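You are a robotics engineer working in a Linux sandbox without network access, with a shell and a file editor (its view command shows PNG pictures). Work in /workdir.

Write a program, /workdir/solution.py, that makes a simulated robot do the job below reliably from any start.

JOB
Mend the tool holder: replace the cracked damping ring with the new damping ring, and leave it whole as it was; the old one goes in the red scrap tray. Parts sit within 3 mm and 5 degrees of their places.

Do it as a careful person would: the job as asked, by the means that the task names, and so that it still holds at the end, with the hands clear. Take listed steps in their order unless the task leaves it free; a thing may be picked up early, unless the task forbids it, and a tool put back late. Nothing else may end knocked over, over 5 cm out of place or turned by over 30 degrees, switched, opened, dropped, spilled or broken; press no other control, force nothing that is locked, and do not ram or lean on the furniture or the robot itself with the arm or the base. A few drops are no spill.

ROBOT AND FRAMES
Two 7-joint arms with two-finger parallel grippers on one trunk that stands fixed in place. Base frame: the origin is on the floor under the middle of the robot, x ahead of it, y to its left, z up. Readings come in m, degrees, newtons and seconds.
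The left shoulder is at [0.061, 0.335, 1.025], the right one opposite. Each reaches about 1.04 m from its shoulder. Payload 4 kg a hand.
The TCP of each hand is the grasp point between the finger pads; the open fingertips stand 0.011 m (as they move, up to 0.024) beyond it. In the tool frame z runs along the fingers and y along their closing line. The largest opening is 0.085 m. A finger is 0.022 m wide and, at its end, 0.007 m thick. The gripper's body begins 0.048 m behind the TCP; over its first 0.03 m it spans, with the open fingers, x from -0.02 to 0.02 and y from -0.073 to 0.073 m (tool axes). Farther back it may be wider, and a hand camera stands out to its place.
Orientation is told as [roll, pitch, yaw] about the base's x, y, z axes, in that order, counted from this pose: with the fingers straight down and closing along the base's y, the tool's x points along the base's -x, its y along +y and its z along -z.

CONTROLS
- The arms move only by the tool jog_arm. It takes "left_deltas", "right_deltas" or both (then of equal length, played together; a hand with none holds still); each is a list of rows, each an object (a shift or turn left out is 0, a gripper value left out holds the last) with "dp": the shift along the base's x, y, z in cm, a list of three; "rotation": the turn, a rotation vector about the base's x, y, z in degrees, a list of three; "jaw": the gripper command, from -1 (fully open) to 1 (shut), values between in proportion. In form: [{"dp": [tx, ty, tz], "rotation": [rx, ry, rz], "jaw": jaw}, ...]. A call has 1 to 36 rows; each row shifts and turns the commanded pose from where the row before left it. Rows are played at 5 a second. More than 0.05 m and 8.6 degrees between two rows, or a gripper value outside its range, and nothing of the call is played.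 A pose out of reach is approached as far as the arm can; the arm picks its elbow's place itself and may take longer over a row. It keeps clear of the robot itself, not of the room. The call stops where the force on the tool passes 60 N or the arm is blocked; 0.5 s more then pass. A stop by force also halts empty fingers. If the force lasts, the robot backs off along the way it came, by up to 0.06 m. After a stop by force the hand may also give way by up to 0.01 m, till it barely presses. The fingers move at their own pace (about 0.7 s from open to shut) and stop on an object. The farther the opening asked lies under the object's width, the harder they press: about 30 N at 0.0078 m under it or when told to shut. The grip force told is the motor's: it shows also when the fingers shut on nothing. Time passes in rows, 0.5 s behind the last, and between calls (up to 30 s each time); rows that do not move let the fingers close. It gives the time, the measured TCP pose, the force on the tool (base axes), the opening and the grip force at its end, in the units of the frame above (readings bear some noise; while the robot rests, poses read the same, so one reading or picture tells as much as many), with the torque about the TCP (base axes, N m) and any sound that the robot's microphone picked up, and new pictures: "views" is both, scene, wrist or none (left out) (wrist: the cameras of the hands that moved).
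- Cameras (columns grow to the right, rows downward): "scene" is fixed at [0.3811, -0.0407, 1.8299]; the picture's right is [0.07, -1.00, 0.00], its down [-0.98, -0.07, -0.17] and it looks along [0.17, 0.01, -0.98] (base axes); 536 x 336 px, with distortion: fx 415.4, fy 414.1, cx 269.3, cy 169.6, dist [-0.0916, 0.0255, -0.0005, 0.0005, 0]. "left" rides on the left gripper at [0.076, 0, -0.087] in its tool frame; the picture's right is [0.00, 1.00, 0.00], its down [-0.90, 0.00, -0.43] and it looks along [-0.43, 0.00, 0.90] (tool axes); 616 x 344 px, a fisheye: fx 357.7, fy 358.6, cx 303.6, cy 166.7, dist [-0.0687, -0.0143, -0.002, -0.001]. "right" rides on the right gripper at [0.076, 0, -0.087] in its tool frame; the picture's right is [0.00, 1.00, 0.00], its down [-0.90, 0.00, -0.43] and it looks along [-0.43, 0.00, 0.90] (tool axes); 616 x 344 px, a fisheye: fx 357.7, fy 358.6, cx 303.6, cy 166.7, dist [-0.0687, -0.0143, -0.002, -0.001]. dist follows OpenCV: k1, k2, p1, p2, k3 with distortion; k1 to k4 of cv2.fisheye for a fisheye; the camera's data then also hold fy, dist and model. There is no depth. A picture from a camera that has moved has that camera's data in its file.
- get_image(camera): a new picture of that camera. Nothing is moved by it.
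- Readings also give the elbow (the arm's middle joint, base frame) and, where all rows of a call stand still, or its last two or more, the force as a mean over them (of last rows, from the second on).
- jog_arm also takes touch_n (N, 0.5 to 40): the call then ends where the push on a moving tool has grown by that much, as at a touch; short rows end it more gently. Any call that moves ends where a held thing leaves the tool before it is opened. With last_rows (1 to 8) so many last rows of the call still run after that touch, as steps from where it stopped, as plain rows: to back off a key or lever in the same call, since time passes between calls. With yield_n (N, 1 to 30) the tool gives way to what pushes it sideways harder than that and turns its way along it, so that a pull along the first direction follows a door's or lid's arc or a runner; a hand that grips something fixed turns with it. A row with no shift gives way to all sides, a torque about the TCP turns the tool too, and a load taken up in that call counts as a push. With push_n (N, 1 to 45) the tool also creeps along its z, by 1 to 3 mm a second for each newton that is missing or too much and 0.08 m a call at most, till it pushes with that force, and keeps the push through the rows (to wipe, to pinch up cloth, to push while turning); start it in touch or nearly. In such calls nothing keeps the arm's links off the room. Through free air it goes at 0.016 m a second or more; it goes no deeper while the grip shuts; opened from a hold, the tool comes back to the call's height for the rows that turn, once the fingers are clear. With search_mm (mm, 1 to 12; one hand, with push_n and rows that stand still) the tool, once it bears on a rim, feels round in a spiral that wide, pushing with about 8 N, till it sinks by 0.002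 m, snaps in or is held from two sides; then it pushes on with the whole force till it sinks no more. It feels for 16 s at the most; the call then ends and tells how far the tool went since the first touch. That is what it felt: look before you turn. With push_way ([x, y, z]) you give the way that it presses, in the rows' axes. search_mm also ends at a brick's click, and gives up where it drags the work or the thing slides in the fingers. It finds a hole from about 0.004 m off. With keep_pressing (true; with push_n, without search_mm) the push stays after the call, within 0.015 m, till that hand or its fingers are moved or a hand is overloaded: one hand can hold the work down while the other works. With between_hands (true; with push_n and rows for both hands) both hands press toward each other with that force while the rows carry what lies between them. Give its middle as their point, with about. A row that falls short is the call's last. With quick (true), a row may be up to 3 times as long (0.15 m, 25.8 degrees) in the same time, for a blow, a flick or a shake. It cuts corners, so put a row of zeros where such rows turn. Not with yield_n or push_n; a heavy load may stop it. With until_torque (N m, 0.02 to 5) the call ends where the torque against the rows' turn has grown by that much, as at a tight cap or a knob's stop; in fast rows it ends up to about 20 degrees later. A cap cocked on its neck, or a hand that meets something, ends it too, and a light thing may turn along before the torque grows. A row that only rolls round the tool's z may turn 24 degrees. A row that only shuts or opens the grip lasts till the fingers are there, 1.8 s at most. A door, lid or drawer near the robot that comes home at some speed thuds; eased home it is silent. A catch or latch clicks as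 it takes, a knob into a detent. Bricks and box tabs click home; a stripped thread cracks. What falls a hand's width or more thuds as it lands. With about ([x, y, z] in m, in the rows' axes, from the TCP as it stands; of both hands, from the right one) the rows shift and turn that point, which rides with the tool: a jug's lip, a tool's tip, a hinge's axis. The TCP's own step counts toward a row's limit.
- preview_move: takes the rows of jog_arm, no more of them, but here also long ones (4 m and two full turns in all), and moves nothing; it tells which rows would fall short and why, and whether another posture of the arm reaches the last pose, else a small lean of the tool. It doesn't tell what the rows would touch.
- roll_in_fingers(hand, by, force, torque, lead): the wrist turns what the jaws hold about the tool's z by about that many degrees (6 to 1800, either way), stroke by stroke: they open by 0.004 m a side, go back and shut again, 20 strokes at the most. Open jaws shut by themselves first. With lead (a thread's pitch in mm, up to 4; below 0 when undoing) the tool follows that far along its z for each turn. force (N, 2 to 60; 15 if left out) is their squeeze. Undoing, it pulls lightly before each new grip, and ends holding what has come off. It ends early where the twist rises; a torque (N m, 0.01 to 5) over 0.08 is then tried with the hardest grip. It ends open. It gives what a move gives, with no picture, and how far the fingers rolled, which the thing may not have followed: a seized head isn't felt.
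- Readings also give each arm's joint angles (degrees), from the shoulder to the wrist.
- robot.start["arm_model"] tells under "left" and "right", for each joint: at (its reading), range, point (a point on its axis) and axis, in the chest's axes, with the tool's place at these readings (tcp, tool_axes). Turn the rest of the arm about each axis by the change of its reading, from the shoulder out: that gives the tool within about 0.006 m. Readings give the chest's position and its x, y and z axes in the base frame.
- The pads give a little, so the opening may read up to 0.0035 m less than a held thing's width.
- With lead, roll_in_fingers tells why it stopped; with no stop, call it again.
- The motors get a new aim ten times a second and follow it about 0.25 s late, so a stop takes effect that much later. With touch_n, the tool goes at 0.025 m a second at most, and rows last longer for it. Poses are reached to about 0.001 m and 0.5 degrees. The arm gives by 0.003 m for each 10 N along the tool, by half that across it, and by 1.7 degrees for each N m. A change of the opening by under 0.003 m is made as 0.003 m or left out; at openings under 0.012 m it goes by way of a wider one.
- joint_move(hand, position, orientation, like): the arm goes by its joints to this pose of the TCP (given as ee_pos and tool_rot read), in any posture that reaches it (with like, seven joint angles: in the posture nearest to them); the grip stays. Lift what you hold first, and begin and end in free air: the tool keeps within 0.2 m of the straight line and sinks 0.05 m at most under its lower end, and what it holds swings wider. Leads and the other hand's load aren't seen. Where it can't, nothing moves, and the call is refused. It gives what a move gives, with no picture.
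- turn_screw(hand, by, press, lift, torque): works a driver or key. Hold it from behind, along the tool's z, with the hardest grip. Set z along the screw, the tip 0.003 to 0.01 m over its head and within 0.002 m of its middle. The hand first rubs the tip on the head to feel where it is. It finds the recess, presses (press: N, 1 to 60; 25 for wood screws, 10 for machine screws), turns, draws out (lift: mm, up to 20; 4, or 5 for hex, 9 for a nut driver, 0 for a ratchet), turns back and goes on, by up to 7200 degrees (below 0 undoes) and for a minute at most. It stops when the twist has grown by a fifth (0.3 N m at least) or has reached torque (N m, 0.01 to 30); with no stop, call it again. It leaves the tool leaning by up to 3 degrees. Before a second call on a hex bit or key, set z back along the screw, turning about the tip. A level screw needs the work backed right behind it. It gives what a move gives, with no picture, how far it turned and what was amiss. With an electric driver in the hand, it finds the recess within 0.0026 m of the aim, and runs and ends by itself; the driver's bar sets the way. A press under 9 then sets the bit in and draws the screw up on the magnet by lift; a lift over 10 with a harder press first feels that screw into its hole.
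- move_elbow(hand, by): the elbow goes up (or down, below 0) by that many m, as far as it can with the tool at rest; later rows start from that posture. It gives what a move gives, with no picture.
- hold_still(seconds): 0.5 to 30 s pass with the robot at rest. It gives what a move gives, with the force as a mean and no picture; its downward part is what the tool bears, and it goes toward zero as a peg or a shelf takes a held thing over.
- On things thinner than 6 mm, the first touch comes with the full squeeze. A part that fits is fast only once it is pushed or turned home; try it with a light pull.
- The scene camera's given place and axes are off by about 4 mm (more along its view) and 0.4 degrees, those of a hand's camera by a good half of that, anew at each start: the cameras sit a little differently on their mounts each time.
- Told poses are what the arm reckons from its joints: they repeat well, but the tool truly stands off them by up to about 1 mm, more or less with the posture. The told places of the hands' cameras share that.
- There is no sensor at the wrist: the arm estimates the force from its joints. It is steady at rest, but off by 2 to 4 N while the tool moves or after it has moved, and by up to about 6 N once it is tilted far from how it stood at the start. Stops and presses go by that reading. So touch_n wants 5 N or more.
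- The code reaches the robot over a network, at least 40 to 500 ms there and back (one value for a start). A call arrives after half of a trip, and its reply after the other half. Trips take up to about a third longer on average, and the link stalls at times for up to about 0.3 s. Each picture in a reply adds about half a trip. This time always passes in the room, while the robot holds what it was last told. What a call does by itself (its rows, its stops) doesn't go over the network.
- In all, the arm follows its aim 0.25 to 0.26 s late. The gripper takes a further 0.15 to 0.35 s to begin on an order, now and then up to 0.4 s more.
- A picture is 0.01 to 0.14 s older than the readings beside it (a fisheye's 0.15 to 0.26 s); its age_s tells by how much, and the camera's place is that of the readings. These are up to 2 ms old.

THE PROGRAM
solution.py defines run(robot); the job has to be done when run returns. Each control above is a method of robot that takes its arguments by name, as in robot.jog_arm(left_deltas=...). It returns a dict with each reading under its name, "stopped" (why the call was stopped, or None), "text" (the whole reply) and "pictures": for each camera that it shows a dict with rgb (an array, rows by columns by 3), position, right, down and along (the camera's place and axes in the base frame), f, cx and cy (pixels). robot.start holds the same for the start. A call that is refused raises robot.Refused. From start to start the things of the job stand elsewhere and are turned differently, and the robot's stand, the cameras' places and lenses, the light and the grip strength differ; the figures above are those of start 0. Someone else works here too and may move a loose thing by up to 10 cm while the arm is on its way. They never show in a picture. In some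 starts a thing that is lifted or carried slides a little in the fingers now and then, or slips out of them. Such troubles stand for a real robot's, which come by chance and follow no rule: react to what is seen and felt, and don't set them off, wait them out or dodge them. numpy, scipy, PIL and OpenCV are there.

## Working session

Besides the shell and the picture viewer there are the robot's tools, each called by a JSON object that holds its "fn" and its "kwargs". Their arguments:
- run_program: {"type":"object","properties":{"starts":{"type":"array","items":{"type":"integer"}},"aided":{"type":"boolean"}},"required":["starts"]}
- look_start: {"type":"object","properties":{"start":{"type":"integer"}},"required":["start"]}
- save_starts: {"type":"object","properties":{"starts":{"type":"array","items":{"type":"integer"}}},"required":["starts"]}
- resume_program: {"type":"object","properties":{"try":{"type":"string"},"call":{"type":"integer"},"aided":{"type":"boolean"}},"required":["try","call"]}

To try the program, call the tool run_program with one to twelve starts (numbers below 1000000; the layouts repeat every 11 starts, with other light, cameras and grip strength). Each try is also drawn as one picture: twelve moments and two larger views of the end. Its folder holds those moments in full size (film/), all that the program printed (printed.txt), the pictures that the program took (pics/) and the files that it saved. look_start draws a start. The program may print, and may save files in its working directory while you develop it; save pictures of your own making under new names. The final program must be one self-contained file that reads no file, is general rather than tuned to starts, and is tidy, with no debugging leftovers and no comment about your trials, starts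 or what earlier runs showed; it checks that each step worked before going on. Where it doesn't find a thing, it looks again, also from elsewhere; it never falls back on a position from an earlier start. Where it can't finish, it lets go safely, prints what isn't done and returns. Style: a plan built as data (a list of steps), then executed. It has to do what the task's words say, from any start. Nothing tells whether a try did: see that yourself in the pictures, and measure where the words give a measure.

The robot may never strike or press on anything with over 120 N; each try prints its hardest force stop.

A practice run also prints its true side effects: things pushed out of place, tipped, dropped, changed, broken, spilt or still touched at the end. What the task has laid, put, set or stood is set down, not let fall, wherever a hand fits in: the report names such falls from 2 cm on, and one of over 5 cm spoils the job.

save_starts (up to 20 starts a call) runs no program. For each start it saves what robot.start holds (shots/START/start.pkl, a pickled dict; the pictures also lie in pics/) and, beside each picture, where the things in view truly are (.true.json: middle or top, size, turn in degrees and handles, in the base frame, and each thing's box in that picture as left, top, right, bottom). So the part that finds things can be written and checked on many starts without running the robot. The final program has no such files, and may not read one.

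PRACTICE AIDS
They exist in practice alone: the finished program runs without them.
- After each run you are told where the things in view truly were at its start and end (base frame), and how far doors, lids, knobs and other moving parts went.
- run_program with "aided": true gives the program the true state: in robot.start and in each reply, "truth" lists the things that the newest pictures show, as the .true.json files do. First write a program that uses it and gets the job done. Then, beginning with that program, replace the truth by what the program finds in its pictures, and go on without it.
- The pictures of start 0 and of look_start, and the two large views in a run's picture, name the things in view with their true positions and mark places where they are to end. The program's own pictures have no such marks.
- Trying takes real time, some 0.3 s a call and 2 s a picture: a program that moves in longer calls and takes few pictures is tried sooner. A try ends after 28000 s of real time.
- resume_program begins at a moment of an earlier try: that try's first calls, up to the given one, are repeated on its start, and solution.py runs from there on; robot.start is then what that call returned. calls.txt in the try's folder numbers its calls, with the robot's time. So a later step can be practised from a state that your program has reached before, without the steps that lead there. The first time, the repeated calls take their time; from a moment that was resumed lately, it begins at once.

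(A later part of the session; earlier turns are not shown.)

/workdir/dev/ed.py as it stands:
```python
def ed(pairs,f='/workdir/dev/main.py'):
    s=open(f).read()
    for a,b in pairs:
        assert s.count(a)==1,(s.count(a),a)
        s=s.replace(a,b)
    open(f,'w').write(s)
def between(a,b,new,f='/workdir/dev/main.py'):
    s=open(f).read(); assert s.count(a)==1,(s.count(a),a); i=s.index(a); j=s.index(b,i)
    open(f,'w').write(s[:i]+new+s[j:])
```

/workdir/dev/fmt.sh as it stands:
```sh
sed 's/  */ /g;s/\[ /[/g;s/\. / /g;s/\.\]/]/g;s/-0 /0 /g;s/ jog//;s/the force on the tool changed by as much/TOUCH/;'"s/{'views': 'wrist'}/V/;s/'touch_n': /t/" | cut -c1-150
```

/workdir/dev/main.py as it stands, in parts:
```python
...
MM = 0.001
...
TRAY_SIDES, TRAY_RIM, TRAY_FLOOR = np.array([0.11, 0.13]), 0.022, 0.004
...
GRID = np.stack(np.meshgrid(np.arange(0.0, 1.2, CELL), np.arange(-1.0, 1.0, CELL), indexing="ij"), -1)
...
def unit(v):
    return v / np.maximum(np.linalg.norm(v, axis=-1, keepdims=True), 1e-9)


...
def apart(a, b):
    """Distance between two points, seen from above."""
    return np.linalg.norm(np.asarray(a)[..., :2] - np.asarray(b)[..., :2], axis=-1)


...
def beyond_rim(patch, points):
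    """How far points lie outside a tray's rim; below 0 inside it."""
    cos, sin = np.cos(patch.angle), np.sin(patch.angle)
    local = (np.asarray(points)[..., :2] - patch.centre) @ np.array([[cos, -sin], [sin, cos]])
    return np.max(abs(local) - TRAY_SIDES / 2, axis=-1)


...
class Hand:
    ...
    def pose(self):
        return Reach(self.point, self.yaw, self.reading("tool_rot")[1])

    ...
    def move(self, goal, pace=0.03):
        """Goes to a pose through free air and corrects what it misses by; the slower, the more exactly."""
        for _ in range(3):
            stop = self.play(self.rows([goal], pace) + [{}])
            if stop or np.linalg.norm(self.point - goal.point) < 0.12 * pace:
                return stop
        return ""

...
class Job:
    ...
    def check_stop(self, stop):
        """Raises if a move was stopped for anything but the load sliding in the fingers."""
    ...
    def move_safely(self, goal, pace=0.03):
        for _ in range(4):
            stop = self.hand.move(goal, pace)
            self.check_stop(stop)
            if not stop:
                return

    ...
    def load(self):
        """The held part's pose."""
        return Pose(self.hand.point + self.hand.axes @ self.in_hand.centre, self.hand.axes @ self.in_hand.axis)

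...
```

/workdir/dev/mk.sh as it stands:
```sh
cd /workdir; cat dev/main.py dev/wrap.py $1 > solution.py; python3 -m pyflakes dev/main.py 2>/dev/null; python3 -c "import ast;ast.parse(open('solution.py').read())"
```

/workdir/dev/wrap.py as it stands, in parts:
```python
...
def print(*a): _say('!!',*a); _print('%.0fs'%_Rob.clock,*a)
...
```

{"fn": "run_program", "kwargs": {"starts": [2001,2006,2007,2008,2009], "aided": true}}

```text
start 2001: the program ran to its end; ended at 710 s after 403 calls; force stops 0; side effects: none; picture: runs/050_start2001/film.png
truly, at the start (base frame, m): new damping ring middle [0.485, -0.112, 0.857], turned -103.0 degrees; locking sleeve middle [0.62, 0.04, 0.936], turned -90.0 degrees; dust cap middle [0.62, 0.04, 0.964], turned -90.0 degrees; cracked damping ring middle [0.62, 0.04, 0.912], turned -90.0 degrees; scrap tray top [0.56, 0.175, 0.854], turned -90.0 degrees; face gear middle [0.655, -0.21, 0.857], turned -90.0 degrees; scorched armature middle [0.57, -0.4, 0.871], turned -90.0 degrees; grease brush middle [0.495, -0.42, 0.858], turned -90.0 degrees; new armature middle [0.645, -0.4, 0.871], turned -90.0 degrees; red scrap tray middle [0.56, 0.175, 0.861], turned -90.0 degrees; ball bearing started in its seat middle [0.775, -0.25, 0.872], slid to 0.0 (shut 0.0, open 0.006); motor end shield middle [0.775, -0.25, 0.86], turned -90.0 degrees
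truly, at the end (base frame, m): new damping ring middle [0.62, 0.039, 0.912], turned 29.0 degrees; locking sleeve middle [0.62, 0.04, 0.936], turned -89.0 degrees; dust cap middle [0.62, 0.04, 0.964], turned -101.0 degrees; cracked damping ring middle [0.56, 0.174, 0.861], turned -119.0 degrees; scrap tray top [0.56, 0.175, 0.854], turned -90.0 degrees; red scrap tray middle [0.56, 0.175, 0.861], turned -90.0 degrees; grease brush middle [0.495, -0.42, 0.858], turned -90.0 degrees
truly, parts that move: ball bearing started in its seat slides from 0 (shut) to 6 (open) mm: 0 at the start, 0 to 0 on the way, 0 at the end; press ram slides from 0 (shut) to 32 (open) mm: 0 at the start, 0 to 0 on the way, 0 at the end; crank gear in the case turns from 0 (shut) to 360 (open) degrees: -0 at the start, -0 to -0 on the way, -0 at the end; fuse test key slides from 0 (shut) to 2 (open) mm: -0 at the start, -0 to -0 on the way, -0 at the end
156s   the cracked ring slipped out; trying again
218s   the cracked ring slipped out; trying again
279s   the cracked ring slipped out; trying again
432s   the new ring slipped out; trying again
488s   the new ring slipped out; trying again
708s The holder is mended and the cracked ring is in the scrap tray.

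start 2006: the program ran to its end; ended at 778 s after 418 calls; force stops 0; side effects: none; picture: runs/050_start2006/film.png
truly, at the start (base frame, m): new damping ring middle [0.492, -0.173, 0.857], turned -20.0 degrees; locking sleeve middle [0.57, -0.06, 0.936], turned -90.0 degrees; dust cap middle [0.57, -0.06, 0.964], turned -90.0 degrees; cracked damping ring middle [0.57, -0.06, 0.912], turned -90.0 degrees; scrap tray top [0.51, 0.075, 0.854], turned -90.0 degrees; red scrap tray middle [0.51, 0.075, 0.861], turned -90.0 degrees; face gear middle [0.605, -0.31, 0.857], turned -90.0 degrees; scorched armature middle [0.52, -0.5, 0.871], turned -90.0 degrees; grease brush middle [0.445, -0.52, 0.858], turned -90.0 degrees; new armature middle [0.595, -0.5, 0.871], turned -90.0 degrees; ball bearing started in its seat middle [0.725, -0.35, 0.872], slid to 0.0 (shut 0.0, open 0.006); motor end shield middle [0.725, -0.35, 0.86], turned -90.0 degrees
truly, at the end (base frame, m): new damping ring middle [0.57, -0.06, 0.912], turned -29.0 degrees; locking sleeve middle [0.57, -0.06, 0.936], turned -90.0 degrees; dust cap middle [0.57, -0.06, 0.964], turned -89.0 degrees; cracked damping ring middle [0.512, 0.077, 0.861], turned -108.0 degrees; scrap tray top [0.513, 0.077, 0.854], turned -92.0 degrees; red scrap tray middle [0.513, 0.077, 0.861], turned -92.0 degrees; face gear middle [0.605, -0.31, 0.857], turned -90.0 degrees
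truly, parts that move: ball bearing started in its seat slides from 0 (shut) to 6 (open) mm: 0 at the start, 0 to 0 on the way, 0 at the end; fuse test key slides from 0 (shut) to 2 (open) mm: -0 at the start, -0 to -0 on the way, -0 at the end; armature tester switch turns from -9 (shut) to 9 (open) degrees: -9 at the start, -9 to -9 on the way, -9 at the end; press ram slides from 0 (shut) to 32 (open) mm: 0 at the start, 0 to 0 on the way, 0 at the end
170s   the cracked ring slipped out; trying again
236s   the cracked ring slipped out; trying again
306s   the cracked ring slipped out; trying again
349s   the fingers met something; trying again
523s   the new ring slipped out; trying again
576s   the new ring slipped out; trying again
776s The holder is mended and the cracked ring is in the scrap tray.

start 2007: the program ran to its end; ended at 398 s after 248 calls; force stops 0; side effects: none; picture: runs/050_start2007/film.png
truly, at the start (base frame, m): new damping ring middle [0.555, -0.215, 0.857], turned -128.0 degrees; locking sleeve middle [0.62, -0.06, 0.936], turned -90.0 degrees; dust cap middle [0.62, -0.06, 0.964], turned -90.0 degrees; cracked damping ring middle [0.62, -0.06, 0.912], turned -90.0 degrees; scrap tray top [0.56, 0.075, 0.854], turned -90.0 degrees; face gear middle [0.655, -0.31, 0.857], turned -90.0 degrees; grease brush middle [0.495, -0.52, 0.858], turned -90.0 degrees; scorched armature middle [0.57, -0.5, 0.871], turned -90.0 degrees; red scrap tray middle [0.56, 0.075, 0.861], turned -90.0 degrees; new armature middle [0.645, -0.5, 0.871], turned -90.0 degrees
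truly, at the end (base frame, m): new damping ring middle [0.62, -0.06, 0.912], turned -128.0 degrees; locking sleeve middle [0.62, -0.061, 0.936], turned -90.0 degrees; dust cap middle [0.62, -0.06, 0.964], turned -89.0 degrees; cracked damping ring middle [0.56, 0.077, 0.861], turned -97.0 degrees; scrap tray top [0.56, 0.075, 0.854], turned -90.0 degrees; red scrap tray middle [0.56, 0.075, 0.861], turned -90.0 degrees; face gear middle [0.655, -0.31, 0.857], turned -90.0 degrees
truly, parts that move: ball bearing started in its seat slides from 0 (shut) to 6 (open) mm: 0 at the start, 0 to 0 on the way, 0 at the end; press ram slides from 0 (shut) to 32 (open) mm: 0 at the start, 0 to 0 on the way, 0 at the end; press lever turns from 0 (shut) to 140 (open) degrees: -0 at the start, -0 to -0 on the way, -0 at the end; fuse test key slides from 0 (shut) to 2 (open) mm: -0 at the start, -0 to -0 on the way, -0 at the end; armature tester switch turns from -9 (shut) to 9 (open) degrees: -9 at the start, -9 to -9 on the way, -9 at the end
148s   no pose is within reach; trying again
148s   no pose is within reach; trying again
156s   the cracked ring slipped out; trying again
246s   no pose is within reach; trying again
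246s   no pose is within reach; trying again
396s The holder is mended and the cracked ring is in the scrap tray.

start 2008: the program ran to its end; ended at 721 s after 403 calls; force stops 0; side effects: none; picture: runs/050_start2008/film.png
truly, at the start (base frame, m): new damping ring middle [0.658, 0.04, 0.857], turned 140.0 degrees; locking sleeve middle [0.67, 0.14, 0.936], turned -90.0 degrees; dust cap middle [0.67, 0.14, 0.964], turned -90.0 degrees; cracked damping ring middle [0.67, 0.14, 0.912], turned -90.0 degrees; scrap tray top [0.61, 0.275, 0.854], turned -90.0 degrees; red scrap tray middle [0.61, 0.275, 0.861], turned -90.0 degrees
truly, at the end (base frame, m): new damping ring middle [0.67, 0.14, 0.912], turned -102.0 degrees; locking sleeve middle [0.67, 0.14, 0.936], turned -89.0 degrees; dust cap middle [0.67, 0.14, 0.965], turned -91.0 degrees; cracked damping ring middle [0.608, 0.278, 0.861], turned 39.0 degrees; scrap tray top [0.607, 0.279, 0.854], turned -90.0 degrees; red scrap tray middle [0.607, 0.279, 0.861], turned -90.0 degrees
truly, parts that move: ball bearing started in its seat slides from 0 (shut) to 6 (open) mm: 0 at the start, 0 to 0 on the way, 0 at the end; press ram slides from 0 (shut) to 32 (open) mm: 0 at the start, 0 to 0 on the way, 0 at the end; crank gear in the case turns from 0 (shut) to 360 (open) degrees: -0 at the start, -0 to -0 on the way, -0 at the end; hammer armature turns from 0 (shut) to 360 (open) degrees: -0 at the start, -0 to -0 on the way, -0 at the end; fuse test key slides from 0 (shut) to 2 (open) mm: -0 at the start, -0 to -0 on the way, -0 at the end
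163s   the cracked ring slipped out; trying again
220s   the cracked ring slipped out; trying again
284s   the cracked ring slipped out; trying again
334s   the fingers missed the cracked ring; trying again
440s   the new ring slipped out; trying again
496s   the new ring slipped out; trying again
719s The holder is mended and the cracked ring is in the scrap tray.

start 2009: the program ran to its end; ended at 722 s after 408 calls; force stops 0; side effects: none; picture: runs/050_start2009/film.png
truly, at the start (base frame, m): new damping ring middle [0.589, -0.018, 0.857], turned 131.0 degrees; locking sleeve middle [0.62, 0.09, 0.936], turned -90.0 degrees; dust cap middle [0.62, 0.09, 0.964], turned -90.0 degrees; cracked damping ring middle [0.62, 0.09, 0.912], turned -90.0 degrees; scrap tray top [0.56, 0.225, 0.854], turned -90.0 degrees; face gear middle [0.655, -0.16, 0.857], turned -90.0 degrees; scorched armature middle [0.57, -0.35, 0.871], turned -90.0 degrees; grease brush middle [0.495, -0.37, 0.858], turned -90.0 degrees; red scrap tray middle [0.56, 0.225, 0.861], turned -90.0 degrees; new armature middle [0.645, -0.35, 0.871], turned -90.0 degrees; ball bearing started in its seat middle [0.775, -0.2, 0.872], slid to 0.0 (shut 0.0, open 0.006); motor end shield middle [0.775, -0.2, 0.86], turned -90.0 degrees
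truly, at the end (base frame, m): new damping ring middle [0.62, 0.09, 0.912], turned 173.0 degrees; locking sleeve middle [0.62, 0.09, 0.936], turned -76.0 degrees; dust cap middle [0.62, 0.09, 0.964], turned -91.0 degrees; cracked damping ring middle [0.553, 0.219, 0.861], turned -80.0 degrees; scrap tray top [0.552, 0.22, 0.854], turned -82.0 degrees; red scrap tray middle [0.552, 0.22, 0.861], turned -82.0 degrees; grease brush middle [0.495, -0.37, 0.858], turned -90.0 degrees
truly, parts that move: ball bearing started in its seat slides from 0 (shut) to 6 (open) mm: 0 at the start, 0 to 0 on the way, 0 at the end; press ram slides from 0 (shut) to 32 (open) mm: 0 at the start, 0 to 0 on the way, 0 at the end; crank gear in the case turns from 0 (shut) to 360 (open) degrees: -0 at the start, -0 to -0 on the way, -0 at the end; hammer armature turns from 0 (shut) to 360 (open) degrees: -0 at the start, -0 to -0 on the way, -0 at the end; fuse test key slides from 0 (shut) to 2 (open) mm: -0 at the start, -0 to -0 on the way, -0 at the end; armature tester switch turns from -9 (shut) to 9 (open) degrees: -9 at the start, -9 to -9 on the way, -9 at the end
159s   the cracked ring slipped out; trying again
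218s   the cracked ring slipped out; trying again
283s   the cracked ring slipped out; trying again
385s   the new ring slipped out; trying again
441s   the new ring slipped out; trying again
522s   the fingers missed the new ring; trying again
720s The holder is mended and the cracked ring is in the scrap tray.
```

```bash
cd /workdir && cp dev/main.py dev/main_v050.py && sh dev/mk.sh dev/f2.py
```

```text
(no output)
```

{"fn": "run_program", "kwargs": {"starts": [2010,2011,2012,2013,2014,2015], "aided": true}}

```text
start 2010: the program ran to its end; ended at 605 s after 334 calls; force stops 0; side effects: none; picture: runs/051_start2010/film.png
truly, at the start (base frame, m): new damping ring middle [0.434, -0.528, 0.857], turned -119.0 degrees; locking sleeve middle [0.537, -0.481, 0.936], turned -135.0 degrees; dust cap middle [0.537, -0.481, 0.964], turned -135.0 degrees; cracked damping ring middle [0.537, -0.481, 0.912], turned -135.0 degrees; scrap tray top [0.591, -0.343, 0.854], turned -135.0 degrees; face gear middle [0.386, -0.682, 0.857], turned -135.0 degrees
truly, at the end (base frame, m): new damping ring middle [0.538, -0.481, 0.912], turned -120.0 degrees; locking sleeve middle [0.538, -0.48, 0.936], turned 129.0 degrees; dust cap middle [0.537, -0.48, 0.965], turned 26.0 degrees; cracked damping ring middle [0.591, -0.342, 0.861], turned -138.0 degrees; scrap tray top [0.591, -0.343, 0.854], turned -135.0 degrees; red scrap tray middle [0.591, -0.343, 0.861], turned -135.0 degrees; face gear middle [0.386, -0.682, 0.857], turned -135.0 degrees
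truly, parts that move: ball bearing started in its seat slides from 0 (shut) to 6 (open) mm: 0 at the start, 0 to 0 on the way, 0 at the end; press ram slides from 0 (shut) to 32 (open) mm: 0 at the start, 0 to 0 on the way, 0 at the end; fuse test key slides from 0 (shut) to 2 (open) mm: -0 at the start, -0 to -0 on the way, -0 at the end; armature tester switch turns from -9 (shut) to 9 (open) degrees: -9 at the start, -9 to -9 on the way, -9 at the end; press lever turns from 0 (shut) to 140 (open) degrees: -0 at the start, -0 to -0 on the way, -0 at the end; crank gear in the case turns from 0 (shut) to 360 (open) degrees: -0 at the start, -0 to -0 on the way, -0 at the end
88s   the dust cap slipped out; trying again
207s   the dust cap has moved; trying again
326s   the locking sleeve slipped out; trying again
603s The holder is mended and the cracked ring is in the scrap tray.

start 2011: the program ran to its end; ended at 428 s after 249 calls; force stops 0; side effects: none; picture: runs/051_start2011/film.png
truly, at the start (base frame, m): new damping ring middle [0.611, -0.006, 0.857], turned -88.0 degrees; locking sleeve middle [0.62, 0.09, 0.936], turned -90.0 degrees; dust cap middle [0.62, 0.09, 0.964], turned -90.0 degrees; cracked damping ring middle [0.62, 0.09, 0.912], turned -90.0 degrees; scrap tray top [0.56, 0.225, 0.854], turned -90.0 degrees; face gear middle [0.655, -0.16, 0.857], turned -90.0 degrees; scorched armature middle [0.57, -0.35, 0.871], turned -90.0 degrees; red scrap tray middle [0.56, 0.225, 0.861], turned -90.0 degrees; grease brush middle [0.495, -0.37, 0.858], turned -90.0 degrees; new armature middle [0.645, -0.35, 0.871], turned -90.0 degrees; ball bearing started in its seat middle [0.775, -0.2, 0.872], slid to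 0.0 (shut 0.0, open 0.006); motor end shield middle [0.775, -0.2, 0.86], turned -90.0 degrees
truly, at the end (base frame, m): new damping ring middle [0.62, 0.09, 0.912], turned -37.0 degrees; locking sleeve middle [0.62, 0.09, 0.936], turned 120.0 degrees; dust cap middle [0.62, 0.09, 0.964], turned -92.0 degrees; cracked damping ring middle [0.561, 0.226, 0.861], turned -89.0 degrees; scrap tray top [0.56, 0.225, 0.854], turned -90.0 degrees; red scrap tray middle [0.56, 0.225, 0.861], turned -90.0 degrees; grease brush middle [0.495, -0.37, 0.858], turned -90.0 degrees
truly, parts that move: ball bearing started in its seat slides from 0 (shut) to 6 (open) mm: 0 at the start, 0 to 0 on the way, 0 at the end; press ram slides from 0 (shut) to 32 (open) mm: 0 at the start, 0 to 0 on the way, 0 at the end; crank gear in the case turns from 0 (shut) to 360 (open) degrees: -0 at the start, -0 to -0 on the way, -0 at the end; hammer armature turns from 0 (shut) to 360 (open) degrees: -0 at the start, -0 to -0 on the way, -0 at the end; fuse test key slides from 0 (shut) to 2 (open) mm: -0 at the start, -0 to -0 on the way, -0 at the end
132s   the locking sleeve slipped out; trying again
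426s The holder is mended and the cracked ring is in the scrap tray.

start 2012: the program ran to its end; ended at 535 s after 299 calls; force stops 0; side effects: none; picture: runs/051_start2012/film.png
truly, at the start (base frame, m): new damping ring middle [0.485, -0.112, 0.857], turned -103.0 degrees; locking sleeve middle [0.62, 0.04, 0.936], turned -90.0 degrees; dust cap middle [0.62, 0.04, 0.964], turned -90.0 degrees; cracked damping ring middle [0.62, 0.04, 0.912], turned -90.0 degrees; scrap tray top [0.56, 0.175, 0.854], turned -90.0 degrees; face gear middle [0.655, -0.21, 0.857], turned -90.0 degrees; scorched armature middle [0.57, -0.4, 0.871], turned -90.0 degrees; grease brush middle [0.495, -0.42, 0.858], turned -90.0 degrees; red scrap tray middle [0.56, 0.175, 0.861], turned -90.0 degrees; new armature middle [0.645, -0.4, 0.871], turned -90.0 degrees; ball bearing started in its seat middle [0.775, -0.25, 0.872], slid to 0.0 (shut 0.0, open 0.006); motor end shield middle [0.775, -0.25, 0.86], turned -90.0 degrees
truly, at the end (base frame, m): new damping ring middle [0.62, 0.04, 0.912], turned -129.0 degrees; locking sleeve middle [0.62, 0.04, 0.936], turned -133.0 degrees; dust cap middle [0.62, 0.04, 0.964], turned -139.0 degrees; cracked damping ring middle [0.561, 0.175, 0.861], turned -86.0 degrees; scrap tray top [0.56, 0.175, 0.854], turned -90.0 degrees; red scrap tray middle [0.56, 0.175, 0.861], turned -90.0 degrees; grease brush middle [0.495, -0.42, 0.858], turned -90.0 degrees
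truly, parts that move: ball bearing started in its seat slides from 0 (shut) to 6 (open) mm: 0 at the start, 0 to 0 on the way, 0 at the end; press ram slides from 0 (shut) to 32 (open) mm: 0 at the start, 0 to 0 on the way, 0 at the end; fuse test key slides from 0 (shut) to 2 (open) mm: -0 at the start, -0 to -0 on the way, -0 at the end; crank gear in the case turns from 0 (shut) to 360 (open) degrees: -0 at the start, -0 to -0 on the way, -0 at the end; hammer armature turns from 0 (shut) to 360 (open) degrees: -0 at the start, -0 to -0 on the way, -0 at the end
117s   the locking sleeve slipped out; trying again
180s   the locking sleeve slipped out; trying again
274s   the locking sleeve slipped out; trying again
438s   the dust cap has moved; trying again
533s The holder is mended and the cracked ring is in the scrap tray.

start 2013: the program ran to its end; ended at 510 s after 301 calls; force stops 0; side effects: none; picture: runs/051_start2013/film.png
truly, at the start (base frame, m): new damping ring middle [0.699, -0.165, 0.857], turned 135.0 degrees; locking sleeve middle [0.62, -0.06, 0.936], turned -90.0 degrees; dust cap middle [0.62, -0.06, 0.964], turned -90.0 degrees; cracked damping ring middle [0.62, -0.06, 0.912], turned -90.0 degrees; scrap tray top [0.56, 0.075, 0.854], turned -90.0 degrees; red scrap tray middle [0.56, 0.075, 0.861], turned -90.0 degrees
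truly, at the end (base frame, m): new damping ring middle [0.62, -0.06, 0.912], turned 135.0 degrees; locking sleeve middle [0.62, -0.06, 0.936], turned -37.0 degrees; dust cap middle [0.62, -0.06, 0.964], turned -90.0 degrees; cracked damping ring middle [0.559, 0.077, 0.861], turned -93.0 degrees; scrap tray top [0.56, 0.075, 0.854], turned -90.0 degrees; red scrap tray middle [0.56, 0.075, 0.861], turned -90.0 degrees; face gear middle [0.655, -0.31, 0.857], turned -90.0 degrees
truly, parts that move: ball bearing started in its seat slides from 0 (shut) to 6 (open) mm: 0 at the start, 0 to 0 on the way, 0 at the end; press ram slides from 0 (shut) to 32 (open) mm: 0 at the start, 0 to 0 on the way, 0 at the end; fuse test key slides from 0 (shut) to 2 (open) mm: -0 at the start, -0 to -0 on the way, -0 at the end; press lever turns from 0 (shut) to 140 (open) degrees: -0 at the start, -0 to -0 on the way, -0 at the end; armature tester switch turns from -9 (shut) to 9 (open) degrees: -9 at the start, -9 to -9 on the way, -9 at the end
127s   the locking sleeve slipped out; trying again
508s The holder is mended and the cracked ring is in the scrap tray.

start 2014: the program ran to its end; ended at 530 s after 274 calls; force stops 0; side effects: none; picture: runs/051_start2014/film.png
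truly, at the start (base frame, m): new damping ring middle [0.607, 0.001, 0.857], turned -71.0 degrees; locking sleeve middle [0.52, -0.01, 0.936], turned -90.0 degrees; dust cap middle [0.52, -0.01, 0.964], turned -90.0 degrees; cracked damping ring middle [0.52, -0.01, 0.912], turned -90.0 degrees; scrap tray top [0.46, 0.125, 0.854], turned -90.0 degrees; face gear middle [0.555, -0.26, 0.857], turned -90.0 degrees; red scrap tray middle [0.46, 0.125, 0.861], turned -90.0 degrees; ball bearing started in its seat middle [0.675, -0.3, 0.872], slid to 0.0 (shut 0.0, open 0.006); scorched armature middle [0.47, -0.45, 0.871], turned -90.0 degrees; motor end shield middle [0.675, -0.3, 0.86], turned -90.0 degrees; new armature middle [0.545, -0.45, 0.871], turned -90.0 degrees; grease brush middle [0.395, -0.47, 0.858], turned -90.0 degrees; press ram middle [0.84, -0.22, 1.042], slid to 0.0 (shut 0.0, open 0.032)
truly, at the end (base frame, m): new damping ring middle [0.52, -0.01, 0.912], turned -52.0 degrees; locking sleeve middle [0.52, -0.01, 0.936], turned -151.0 degrees; dust cap middle [0.52, -0.01, 0.964], turned -90.0 degrees; cracked damping ring middle [0.458, 0.126, 0.861], turned -89.0 degrees; scrap tray top [0.46, 0.125, 0.854], turned -90.0 degrees; red scrap tray middle [0.46, 0.125, 0.861], turned -90.0 degrees; face gear middle [0.555, -0.26, 0.857], turned -90.0 degrees
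truly, parts that move: ball bearing started in its seat slides from 0 (shut) to 6 (open) mm: 0 at the start, 0 to 0 on the way, 0 at the end; press ram slides from 0 (shut) to 32 (open) mm: 0 at the start, 0 to 0 on the way, 0 at the end; fuse test key slides from 0 (shut) to 2 (open) mm: -0 at the start, -0 to -0 on the way, -0 at the end; armature tester switch turns from -9 (shut) to 9 (open) degrees: -9 at the start, -9 to -9 on the way, -9 at the end
140s   the locking sleeve slipped out; trying again
383s   the locking sleeve slipped out; trying again
527s The holder is mended and the cracked ring is in the scrap tray.

start 2015: the program ran to its end; ended at 685 s after 408 calls; force stops 0; side effects: holder sleeve is still touched; press ram is still touched; picture: runs/051_start2015/film.png
truly, at the start (base frame, m): new damping ring middle [0.545, -0.438, 0.857], turned -149.0 degrees; locking sleeve middle [0.431, -0.445, 0.936], turned -135.0 degrees; dust cap middle [0.431, -0.445, 0.964], turned -135.0 degrees; cracked damping ring middle [0.431, -0.445, 0.912], turned -135.0 degrees; scrap tray top [0.484, -0.308, 0.854], turned -135.0 degrees; red scrap tray middle [0.484, -0.308, 0.861], turned -135.0 degrees; face gear middle [0.279, -0.647, 0.857], turned -135.0 degrees
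truly, at the end (base frame, m): new damping ring middle [0.545, -0.438, 0.857], turned -149.0 degrees; locking sleeve middle [0.514, -0.536, 0.936], turned 133.0 degrees; dust cap middle [0.424, -0.574, 0.86], turned -132.0 degrees; cracked damping ring middle [0.431, -0.445, 0.912], turned -135.0 degrees; scrap tray top [0.484, -0.308, 0.854], turned -135.0 degrees; red scrap tray middle [0.484, -0.308, 0.861], turned -135.0 degrees; face gear middle [0.279, -0.647, 0.857], turned -135.0 degrees; ball bearing started in its seat middle [0.336, -0.76, 0.872], slid to 0.0 (shut 0.0, open 0.006); motor end shield middle [0.336, -0.76, 0.86], turned -135.0 degrees; wire snap ring middle [0.907, -0.463, 0.851], turned -135.0 degrees; shift lever middle [0.933, -0.495, 0.857], turned -135.0 degrees; new armature middle [0.138, -0.774, 0.871], turned -135.0 degrees
truly, parts that move: press ram slides from 0 (shut) to 32 (open) mm: 0 at the start, 0 to 0 on the way, 0 at the end; ball bearing started in its seat slides from 0 (shut) to 6 (open) mm: 0 at the start, 0 to 0 on the way, 0 at the end; press lever turns from 0 (shut) to 140 (open) degrees: -0 at the start, -0 to -0 on the way, -0 at the end; fuse test key slides from 0 (shut) to 2 (open) mm: -0 at the start, -0 to -0 on the way, -0 at the end; armature tester switch turns from -9 (shut) to 9 (open) degrees: -9 at the start, -9 to -9 on the way, -9 at the end
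90s   the dust cap slipped out; trying again
364s   the locking sleeve slipped out; trying again
429s   the hand met something; trying again
442s   the hand met something; trying again
456s   the hand met something; trying again
468s   the hand met something; trying again
481s   the hand met something; trying again
494s   the hand met something; trying again
506s   the hand met something; trying again
519s   the hand met something; trying again
532s   the hand met something; trying again
544s   the hand met something; trying again
556s   the hand met something; trying again
569s   the hand met something; trying again
580s   the hand met something; trying again
594s   the hand met something; trying again
606s   the hand met something; trying again
620s   the hand met something; trying again
631s   the hand met something; trying again
644s   the hand met something; trying again
657s   the hand met something; trying again
657s Stopped: the locking sleeve isn't in its place after 20 tries. Not done: take off the locking sleeve; put the cracked ring in the scrap tray; fit the new ring; fit the locking sleeve; fit the dust cap; press the dust cap home; see that the cracked ring is still in the tray.
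662s   the hand met something
673s   the hand met something
685s   the hand met something
```

```bash
cd /workdir && awk '/364.|slipped out/{n++} {print}' runs/051_start2015/log.txt | sh dev/fmt.sh | awk '/FAULT topple locking/{p=1} p' | head -75
```

```text
!! FAULT topple locking sleeve
148 358.4 [325.7 -512.1 1021.5] [0 62 83] F [1 -2 2] w 51.7 gf 37.0 
 T locking sleeve [0.324, -0.527, 1.015] yaw 159.0 tilt 62
149 360.2 [323.2 -513.1 935.7] [0 62 83] F [0 -2 3] w 51.7 gf 36.6 
 T locking sleeve [0.321, -0.528, 0.929] yaw 159.0 tilt 62
150 361.5 [323.2 -513.1 935.8] [0 62 83] F [0 -1 3] w 74.9 gf 0.1 
 T locking sleeve [0.319, -0.513, 0.876] yaw 175.0 tilt 90
151 362.9 [323.2 -513.1 935.7] [0 62 83] F [0 -2 3] w 74.9 gf 0.1 
152 363.9 [323.2 -513.1 935.7] [0 62 83] F [0 -2 3] w 68.0 gf 0.0 
!! the locking sleeve slipped out; trying again
153 365.5 [323.7 -512.8 1002 ] [0 62 83] F [0 -2 2] w 68.0 gf 0.1 
154 370.5 [322 -527.3 1009.2] [0 0 162] F [0 -1 1] w 68.0 gf 0.1 
155 371.6 [322.1 -527.2 1009.3] [0 0 162] F [0 -1 1] w 68.0 gf 0.0 V 
 SEARCH locking sleeve 1 1.56@318,-513,877/90 1.55@318,-513,877/90 1.29@320,-484,877/90 0.61@301,-626,879/38
156 382.3 [319 -511.9 1009 ] [0 0 31] F [-1 0 0] w 68.0 gf 0.1 
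157 383.3 [318.9 -512.1 1008.9] [0 0 31] F [-1 0 0] w 68.0 gf 0.0 V 
158 387.0 [317.1 -513.1 1008.8] [0 0 121] F [0 0 0] w 68.0 gf 0.0 
159 388.0 [317.2 -513 1008.8] [0 0 121] F [0 0 0] w 68.0 gf 0.0 V 
 SEARCH locking sleeve 2 1.30@317,-514,877/90 1.29@317,-513,876/90 1.29@317,-513,876/90 1.29@317,-513,877/90
 INSPECT locking sleeve [317.3 -513.5 876.6] tilt 90 dir 86 ERR [-1.7 -0.5 0.6] ttilt 90
== take locking sleeve
160 399.3 [317.1 -513 1008.8] [0 0 121] F [0 0 0] w 70.7 gf 0.0 
161 402.1 [319.2 -500.6 1003.4] [0 35 86] F [0 -1 2] w 70.7 gf 0.1 
162 403.7 [317.3 -499.8 936.1] [0 35 86] F [0 -1 3] w 70.7 gf 0.1 
163 404.7 [317.4 -499.8 936.3] [0 35 86] F [0 -1 3] w 70.7 gf 0.2 V 
 REC locking sleeve [1.26] [317.5 -512.8 876.8] tilt 90 dir 85 ERR [-1.5 0.2 0.8] ttilt 90
164 406.2 [318.2 -501.1 936.3] [0 35 85] F [0 -1 2] w 70.7 gf 0.2 
165 408.8 [318.5 -501 887.3] [0 35 85] F [1 0 3] w 70.7 gf 0.0 {t9} 
166 410.8 [318.4 -501 887.5] [0 35 85] F [1 0 2] w 51.7 gf 37.3 
 T locking sleeve [0.317, -0.513, 0.876] yaw 175.0 tilt 90
167 412.2 [318.4 -501 887.5] [0 35 85] F [1 0 3] w 51.7 gf 37.1 
168 413.6 [318.1 -500.9 899.7] [0 35 85] F [1 -1 -0] w 51.7 gf 37.2 
 T locking sleeve [0.317, -0.513, 0.888] yaw 175.0 tilt 90
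169 416.1 [318.1 -500.9 1025.3] [0 35 85] F [1 0 0] w 51.7 gf 37.3 
 T locking sleeve [0.317, -0.513, 1.014] yaw 175.0 tilt 90
170 417.1 [318.1 -500.8 1024.9] [0 35 85] F [1 0 0] w 51.7 gf 37.6 V 
 HELD locking sleeve [1.86, 1.86] [3.5 0 15.5] lean -55 [317.2 -512.6 1014.2] tilt 90 dir 85 ERR [0.2 0.4 1.2] ttilt 90
171 422.1 [523.2 -534.9 1025.2] [0 -50 83] F [-2 0 -2] w 51.7 gf 36.9 
 T locking sleeve [0.525, -0.524, 1.012] yaw 133.0 tilt 5
172 423.1 [523.1 -534.5 1025.4] [0 -50 83] F [-2 0 -2] w 51.7 gf 37.1 V 
 HELD locking sleeve [1.72, 1.71] [3.3 0 15.9] lean -54 [524.4 -524.6 1012.7] tilt 4 dir 84 ERR [-0.6 -0.6 0.7] ttilt 5
173 425.2 [524.2 -534.4 1021.1] [0 -50 82] F [-2 0 -1] w 51.7 gf 37.7 
 T locking sleeve [0.526, -0.523, 1.008] yaw 132.0 tilt 5
174 427.2 [523.5 -534.6 929.3] [0 -50 83] F [-3 0 -0] w 51.7 gf 36.6 the arm was blocked; the commanded pose 
 T locking sleeve [0.525, -0.524, 0.916] yaw 133.0 tilt 5
175 428.6 [523.6 -534.7 929.8] [0 -50 83] F [-3 0 -0] w 51.7 gf 37.5 
!! the hand met something; trying again
176 429.6 [523.6 -534.7 929.7] [0 -50 83] F [-3 0 -0] w 51.7 gf 37.3 V 
 HELD locking sleeve [1.69, 1.69] [2.1 0 15.9] lean -53 [525 -523.9 917.9] tilt 3 dir 85 ERR [0 0.1 0.9] ttilt 5
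177 433.0 [523.9 -535.1 1019.8] [0 -50 83] F [-2 -1 -1] w 51.7 gf 36.8 
 T locking sleeve [0.525, -0.524, 1.007] yaw 133.0 tilt 5
178 434.1 [511.1 -548.3 1019.3] [0 -50 83] F [-2 1 -1] w 51.7 gf 36.7 
 T locking sleeve [0.513, -0.537, 1.006] yaw 133.0 tilt 5
179 435.1 [511.3 -548.4 1020.3] [0 -50 82] F [-2 1 -0] w 51.7 gf 37.7 
180 436.1 [511.4 -548.3 1020.1] [0 -50 82] F [-2 1 -0] w 51.7 gf 37.2 V 
 HELD locking sleeve [1.74, 1.73] [3.2 0 15.7] lean -55 [512.8 -538.4 1007.5] tilt 5 dir 83 ERR [-0.2 -1.4 0.5] ttilt 5
181 438.3 [510.4 -548.3 1019.8] [0 -50 83] F [-1 0 -1] w 51.7 gf 37.4 
182 440.7 [505.5 -539.9 958.3] [-1 -50 84] F [-1 0 -0] w 51.7 gf 36.9 the arm was blocked; the commanded pose 
 T locking sleeve [0.507, -0.529, 0.945] yaw 133.0 tilt 5
183 442.2 [505.5 -540.1 958 ] [-1 -50 84] F [-1 0 -0] w 51.7 gf 37.4 
!! the hand met something; trying again
184 443.2 [505.5 -540.1 958 ] [-1 -50 84] F [-1 0 -0] w 51.7 gf 37.1 V 
 HELD locking sleeve [1.7, 1.69] [2.5 0 15.9] lean -54 [507 -529.7 945.8] tilt 4 dir 94 ERR [0 -0.7 0.8] ttilt 5
185 446.5 [505.1 -540 1020.7] [-1 -50 84] F [-2 0 -1] w 51.7 gf 37.1 
 T locking sleeve [0.507, -0.529, 1.008] yaw 133.0 tilt 5
186 447.6 [511.3 -547.9 1020.4] [0 -50 83] F [-2 0 -1] w 51.7 gf 37.7 
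 T locking sleeve [0.513, -0.537, 1.007] yaw 133.0 tilt 5
187 448.6 [511.2 -547.9 1020.4] [0 -50 82] F [-2 1 -1] w 51.7 gf 36.8 
188 449.7 [511.2 -547.8 1020.3] [0 -50 82] F [-2 0 -1] w 51.7 gf 36.6 V 
 HELD locking sleeve [1.84, 1.83] [3 0 15.9] lean -54 [512.6 -537.6 1007.8] tilt 4 dir 84 ERR [-0.4 -0.6 0.8] ttilt 5
189 451.8 [511 -547.9 1020.9] [0 -50 83] F [-2 0 -1] w 51.7 gf 37.1 
190 454.5 [508.4 -534.1 945 ] [-2 -50 84] F [-2 1 -1] w 51.7 gf 37.1 the arm was blocked; the commanded pose 
 T locking sleeve [0.51, -0.523, 0.932] yaw 132.0 tilt 5
191 455.9 [508.4 -534.1 944.8] [-2 -50 84] F [-1 0 -2] w 51.7 gf 37.0 
!! the hand met something; trying again
```

View /workdir/runs/051_start2015/film.png

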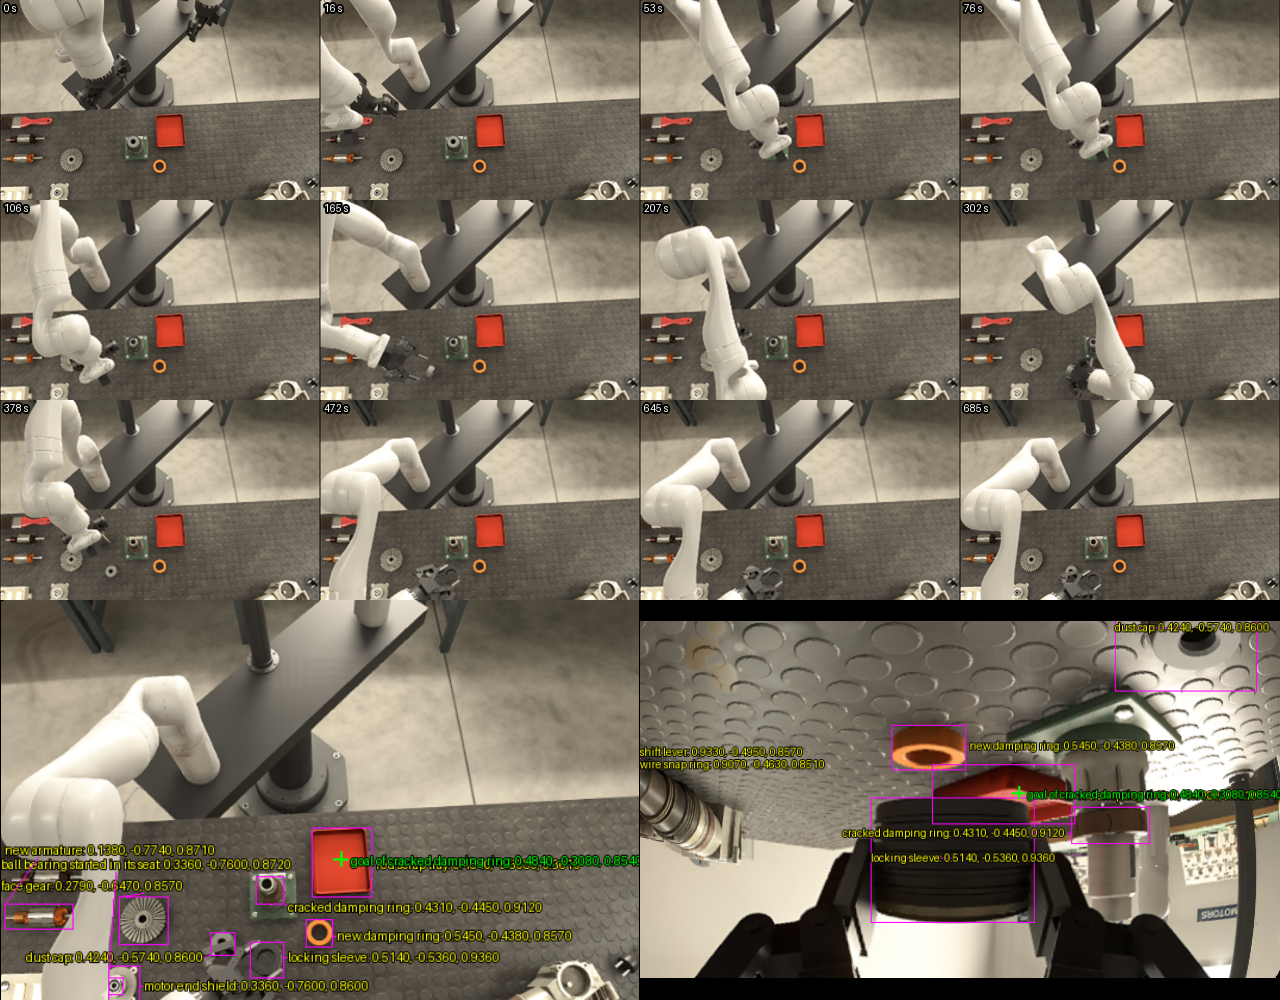

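```bash
cd /workdir && python3 - <<'E'
import json,glob,numpy as np,collections
rel=collections.defaultdict(list)
for d in sorted(glob.glob('shots/*'))[:120]:
    T={}
    for f in glob.glob(d+'/pics/*.true.json'):
        j=json.load(open(f)); j=j if isinstance(j,list) else j.get('things',j)
        for t in j: T[t['name']]=t
    if 'dust cap' not in T: continue
    c=np.array(T['dust cap']['centre']); a=np.radians(T['dust cap']['yaw']+90)
    R=np.array([[np.cos(a),np.sin(a)],[-np.sin(a),np.cos(a)]])
    for n,t in T.items():
        p=np.array(t.get('centre') or t.get('top')); u=c[:2]/np.linalg.norm(c[:2])
        rel[n].append((*(R@(p-c)[:2]),p[2],(p-c)[:2]@u,t.get('size')))
for n,v in rel.items():
    a=np.array([x[:4] for x in v]); print('%-34s'%n,len(v),np.round(a[:,:3].mean(0),3),'beyond %.2f..%.2f'%(a[:,3].min(),a[:,3].max()),v[0][4])
E
```

```text
new damping ring                   91 [-0.017 -0.089  0.857] beyond -0.14..0.09 [0.048, 0.048, 0.013]
locking sleeve                     91 [0.    0.    0.936] beyond 0.00..0.00 [0.052, 0.052, 0.035]
dust cap                           91 [0.    0.    0.964] beyond 0.00..0.00 [0.042, 0.042, 0.02]
cracked damping ring               84 [0.    0.    0.912] beyond 0.00..0.00 [0.048, 0.048, 0.013]
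scrap tray                         91 [-0.06   0.135  0.854] beyond -0.07..-0.03 [0.104, 0.124]
red scrap tray                     86 [-0.06   0.135  0.861] beyond -0.07..-0.03 [0.11, 0.13, 0.022]
face gear                          67 [ 0.035 -0.25   0.857] beyond -0.02..0.06 [0.086, 0.086, 0.014]
scorched armature                  46 [-0.05  -0.44   0.871] beyond -0.15..-0.00 [0.16, 0.042, 0.042]
press ram                          5 [ 0.32  -0.21   1.042] beyond 0.31..0.32 None
ball bearing started in its seat   24 [ 0.155 -0.29   0.872] beyond 0.09..0.18 None
motor end shield                   24 [ 0.155 -0.29   0.86 ] beyond 0.09..0.18 [0.066, 0.067, 0.02]
press lever                        1 [ 0.388 -0.26   1.176] beyond 0.39..0.39 None
grease brush                       42 [-0.125 -0.46   0.858] beyond -0.22..-0.08 [0.22, 0.051, 0.017]
new armature                       33 [ 0.025 -0.44   0.871] beyond -0.07..0.07 [0.16, 0.042, 0.042]
```

View /workdir/start0/pics/000_scene.png

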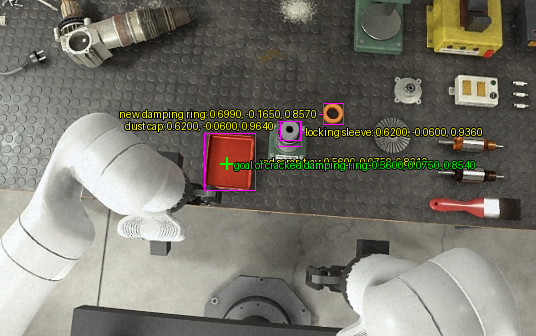

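```bash
cd /workdir && python3 - <<'E'
import sys; sys.path.insert(0,'dev')
from ed import ed
ed([("""PLATE_SIDE = 0.09
""","""PLATE_SIDE = 0.09
CLUTTER_HEIGHT = 0.04
WORK_DEPTH, BACK_HEIGHT = 0.22, 0.45               # farther behind the holder, machines this tall may stand
"""),
("""    def heights(self, without):
        \"\"\"How high things stand on each cell of GRID.\"\"\"
        rim = beyond_rim(self.tray, GRID)
        heights = np.where(rim < 0, np.where(rim > -4 * MM, TRAY_RIM, TRAY_FLOOR), 0.04 * self.clutter)
""","""    def behind_holder(self, points):
        return (points - self.spindle) @ unit(self.spindle)

    def heights(self, without):
        \"\"\"How high things stand on each cell of GRID.\"\"\"
        rim = beyond_rim(self.tray, GRID)
        heights = np.where(self.behind_holder(GRID) > WORK_DEPTH, BACK_HEIGHT, CLUTTER_HEIGHT * self.clutter)
        heights = np.where(rim < 0, np.where(rim > -4 * MM, TRAY_RIM, TRAY_FLOOR), heights)
"""),
("forward = (self.spindle - spots) @ unit(self.spindle)","forward = -self.behind_holder(spots)"),
("failures = sum(apart(other.point, goal.point) < 0.015 and","failures = sum(apart(other.point, goal.point) < 0.04 and"),
("""        blocked = stop and "left the tool" not in stop
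        if part and (stop""","""        blocked = is_block(stop)
        if part and (stop"""),
("""    def move_safely(self, goal, pace=0.03):
        for _ in range(4):
            stop = self.hand.move(goal, pace)
            self.check_stop(stop)
""","""    def move_safely(self, goal, pace=0.03):
        \"\"\"Goes to a pose. Where something is in the way, it goes back and shuns that pose from then on.\"\"\"
        origin = self.hand.pose
        for _ in range(4):
            stop = self.hand.move(goal, pace)
            if is_block(stop):
                self.failed.append(goal)
                self.hand.move(origin, pace)
            self.check_stop(stop)
"""),
("""class Hand:
    \"\"\"One arm.""","""def is_block(stop):
    \"\"\"Whether a move was stopped by anything but the load sliding in the fingers.\"\"\"
    return bool(stop) and "left the tool" not in stop


class Hand:
    \"\"\"One arm."""),
("""        \"\"\"Raises if a move was stopped for anything but the load sliding in the fingers.\"\"\"
""","""        \"\"\"Raises if a move was blocked or the load is lost.\"\"\"
"""),
])
E
grep -n "failed" dev/main.py; cat dev/tgrasp.py | head -60
```

```text
503:        self.failed = []        # poses of the hand that came to nothing
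750:                           and abs(other.lean - goal.lean) < 12 for other in self.failed)
795:                self.failed.append(goal)
816:            self.failed.append(goal)
885:        self.failed.append(goal)
911:        self.failed.pop()
import sys; sys.path.insert(0,'/workdir/dev')
from show import *
def job(e):
    class R: start=e['r']; Refused=Exception
    j=M.Job(R); s=e['state']; j.hand=j.hands[e['side']=='right']
    j.bench,j.spindle,j.tray,j.work_yaw=s['bench'],s['spindle'],M.Patch(*s['tray']),s['work_yaw']
    j.poses={PARTS[k]:M.Pose(*v) for k,v in s['poses'].items()}
    return j
def report(j,part,pose,angles):
    op=2*part.radius+0.018
    goal=j.grasp(part,pose,*angles)
    h=j.heights(part); near,wide=cv2.dilate(h,M.disc(0.002)),cv2.dilate(h,M.disc(0.012))
    pts=M.hand_points(op,op-max(part.grip,0.028)); cloud=goal.point+pts@M.tool_axes(goal.yaw,goal.lean).T
    hit=cloud[:,2]<near[M.cell(cloud)]
    return 'pt %s hits %d (fingers %d) grazes %d reach %s'%(np.round(goal.point*1000),hit.sum(),(hit&(pts[:,2]>-0.011)).sum(),(cloud[:,2]<wide[M.cell(cloud)]).sum(),j.hand.reaches(goal))
if __name__=='__main__':
    L=load(sys.argv[1]); e=[e for e in L if e['n']==int(sys.argv[2])][-1]
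    j=job(e); part=PARTS[e['part']]; pose=j.poses[part]
    print(pose,j.tray,M.beyond_rim(j.tray,pose.centre))
    a=j.choose_grasp(part,pose,2*part.radius+0.018); print(a,report(j,part,pose,a))
    b=M.bearing(pose.axis); t=M.tilt(pose.axis)
    for lean in (0,10,20,30):
        for a in ((b,lean,lean-t),(b+180,-lean,t-lean)): print(np.round(a),report(j,part,pose,a))
```

```bash
cd /workdir && awk 'length>120{print FILENAME": "FNR": "length}' dev/main.py; sh dev/mk.sh dev/f2.py
```

```text
(no output)
```

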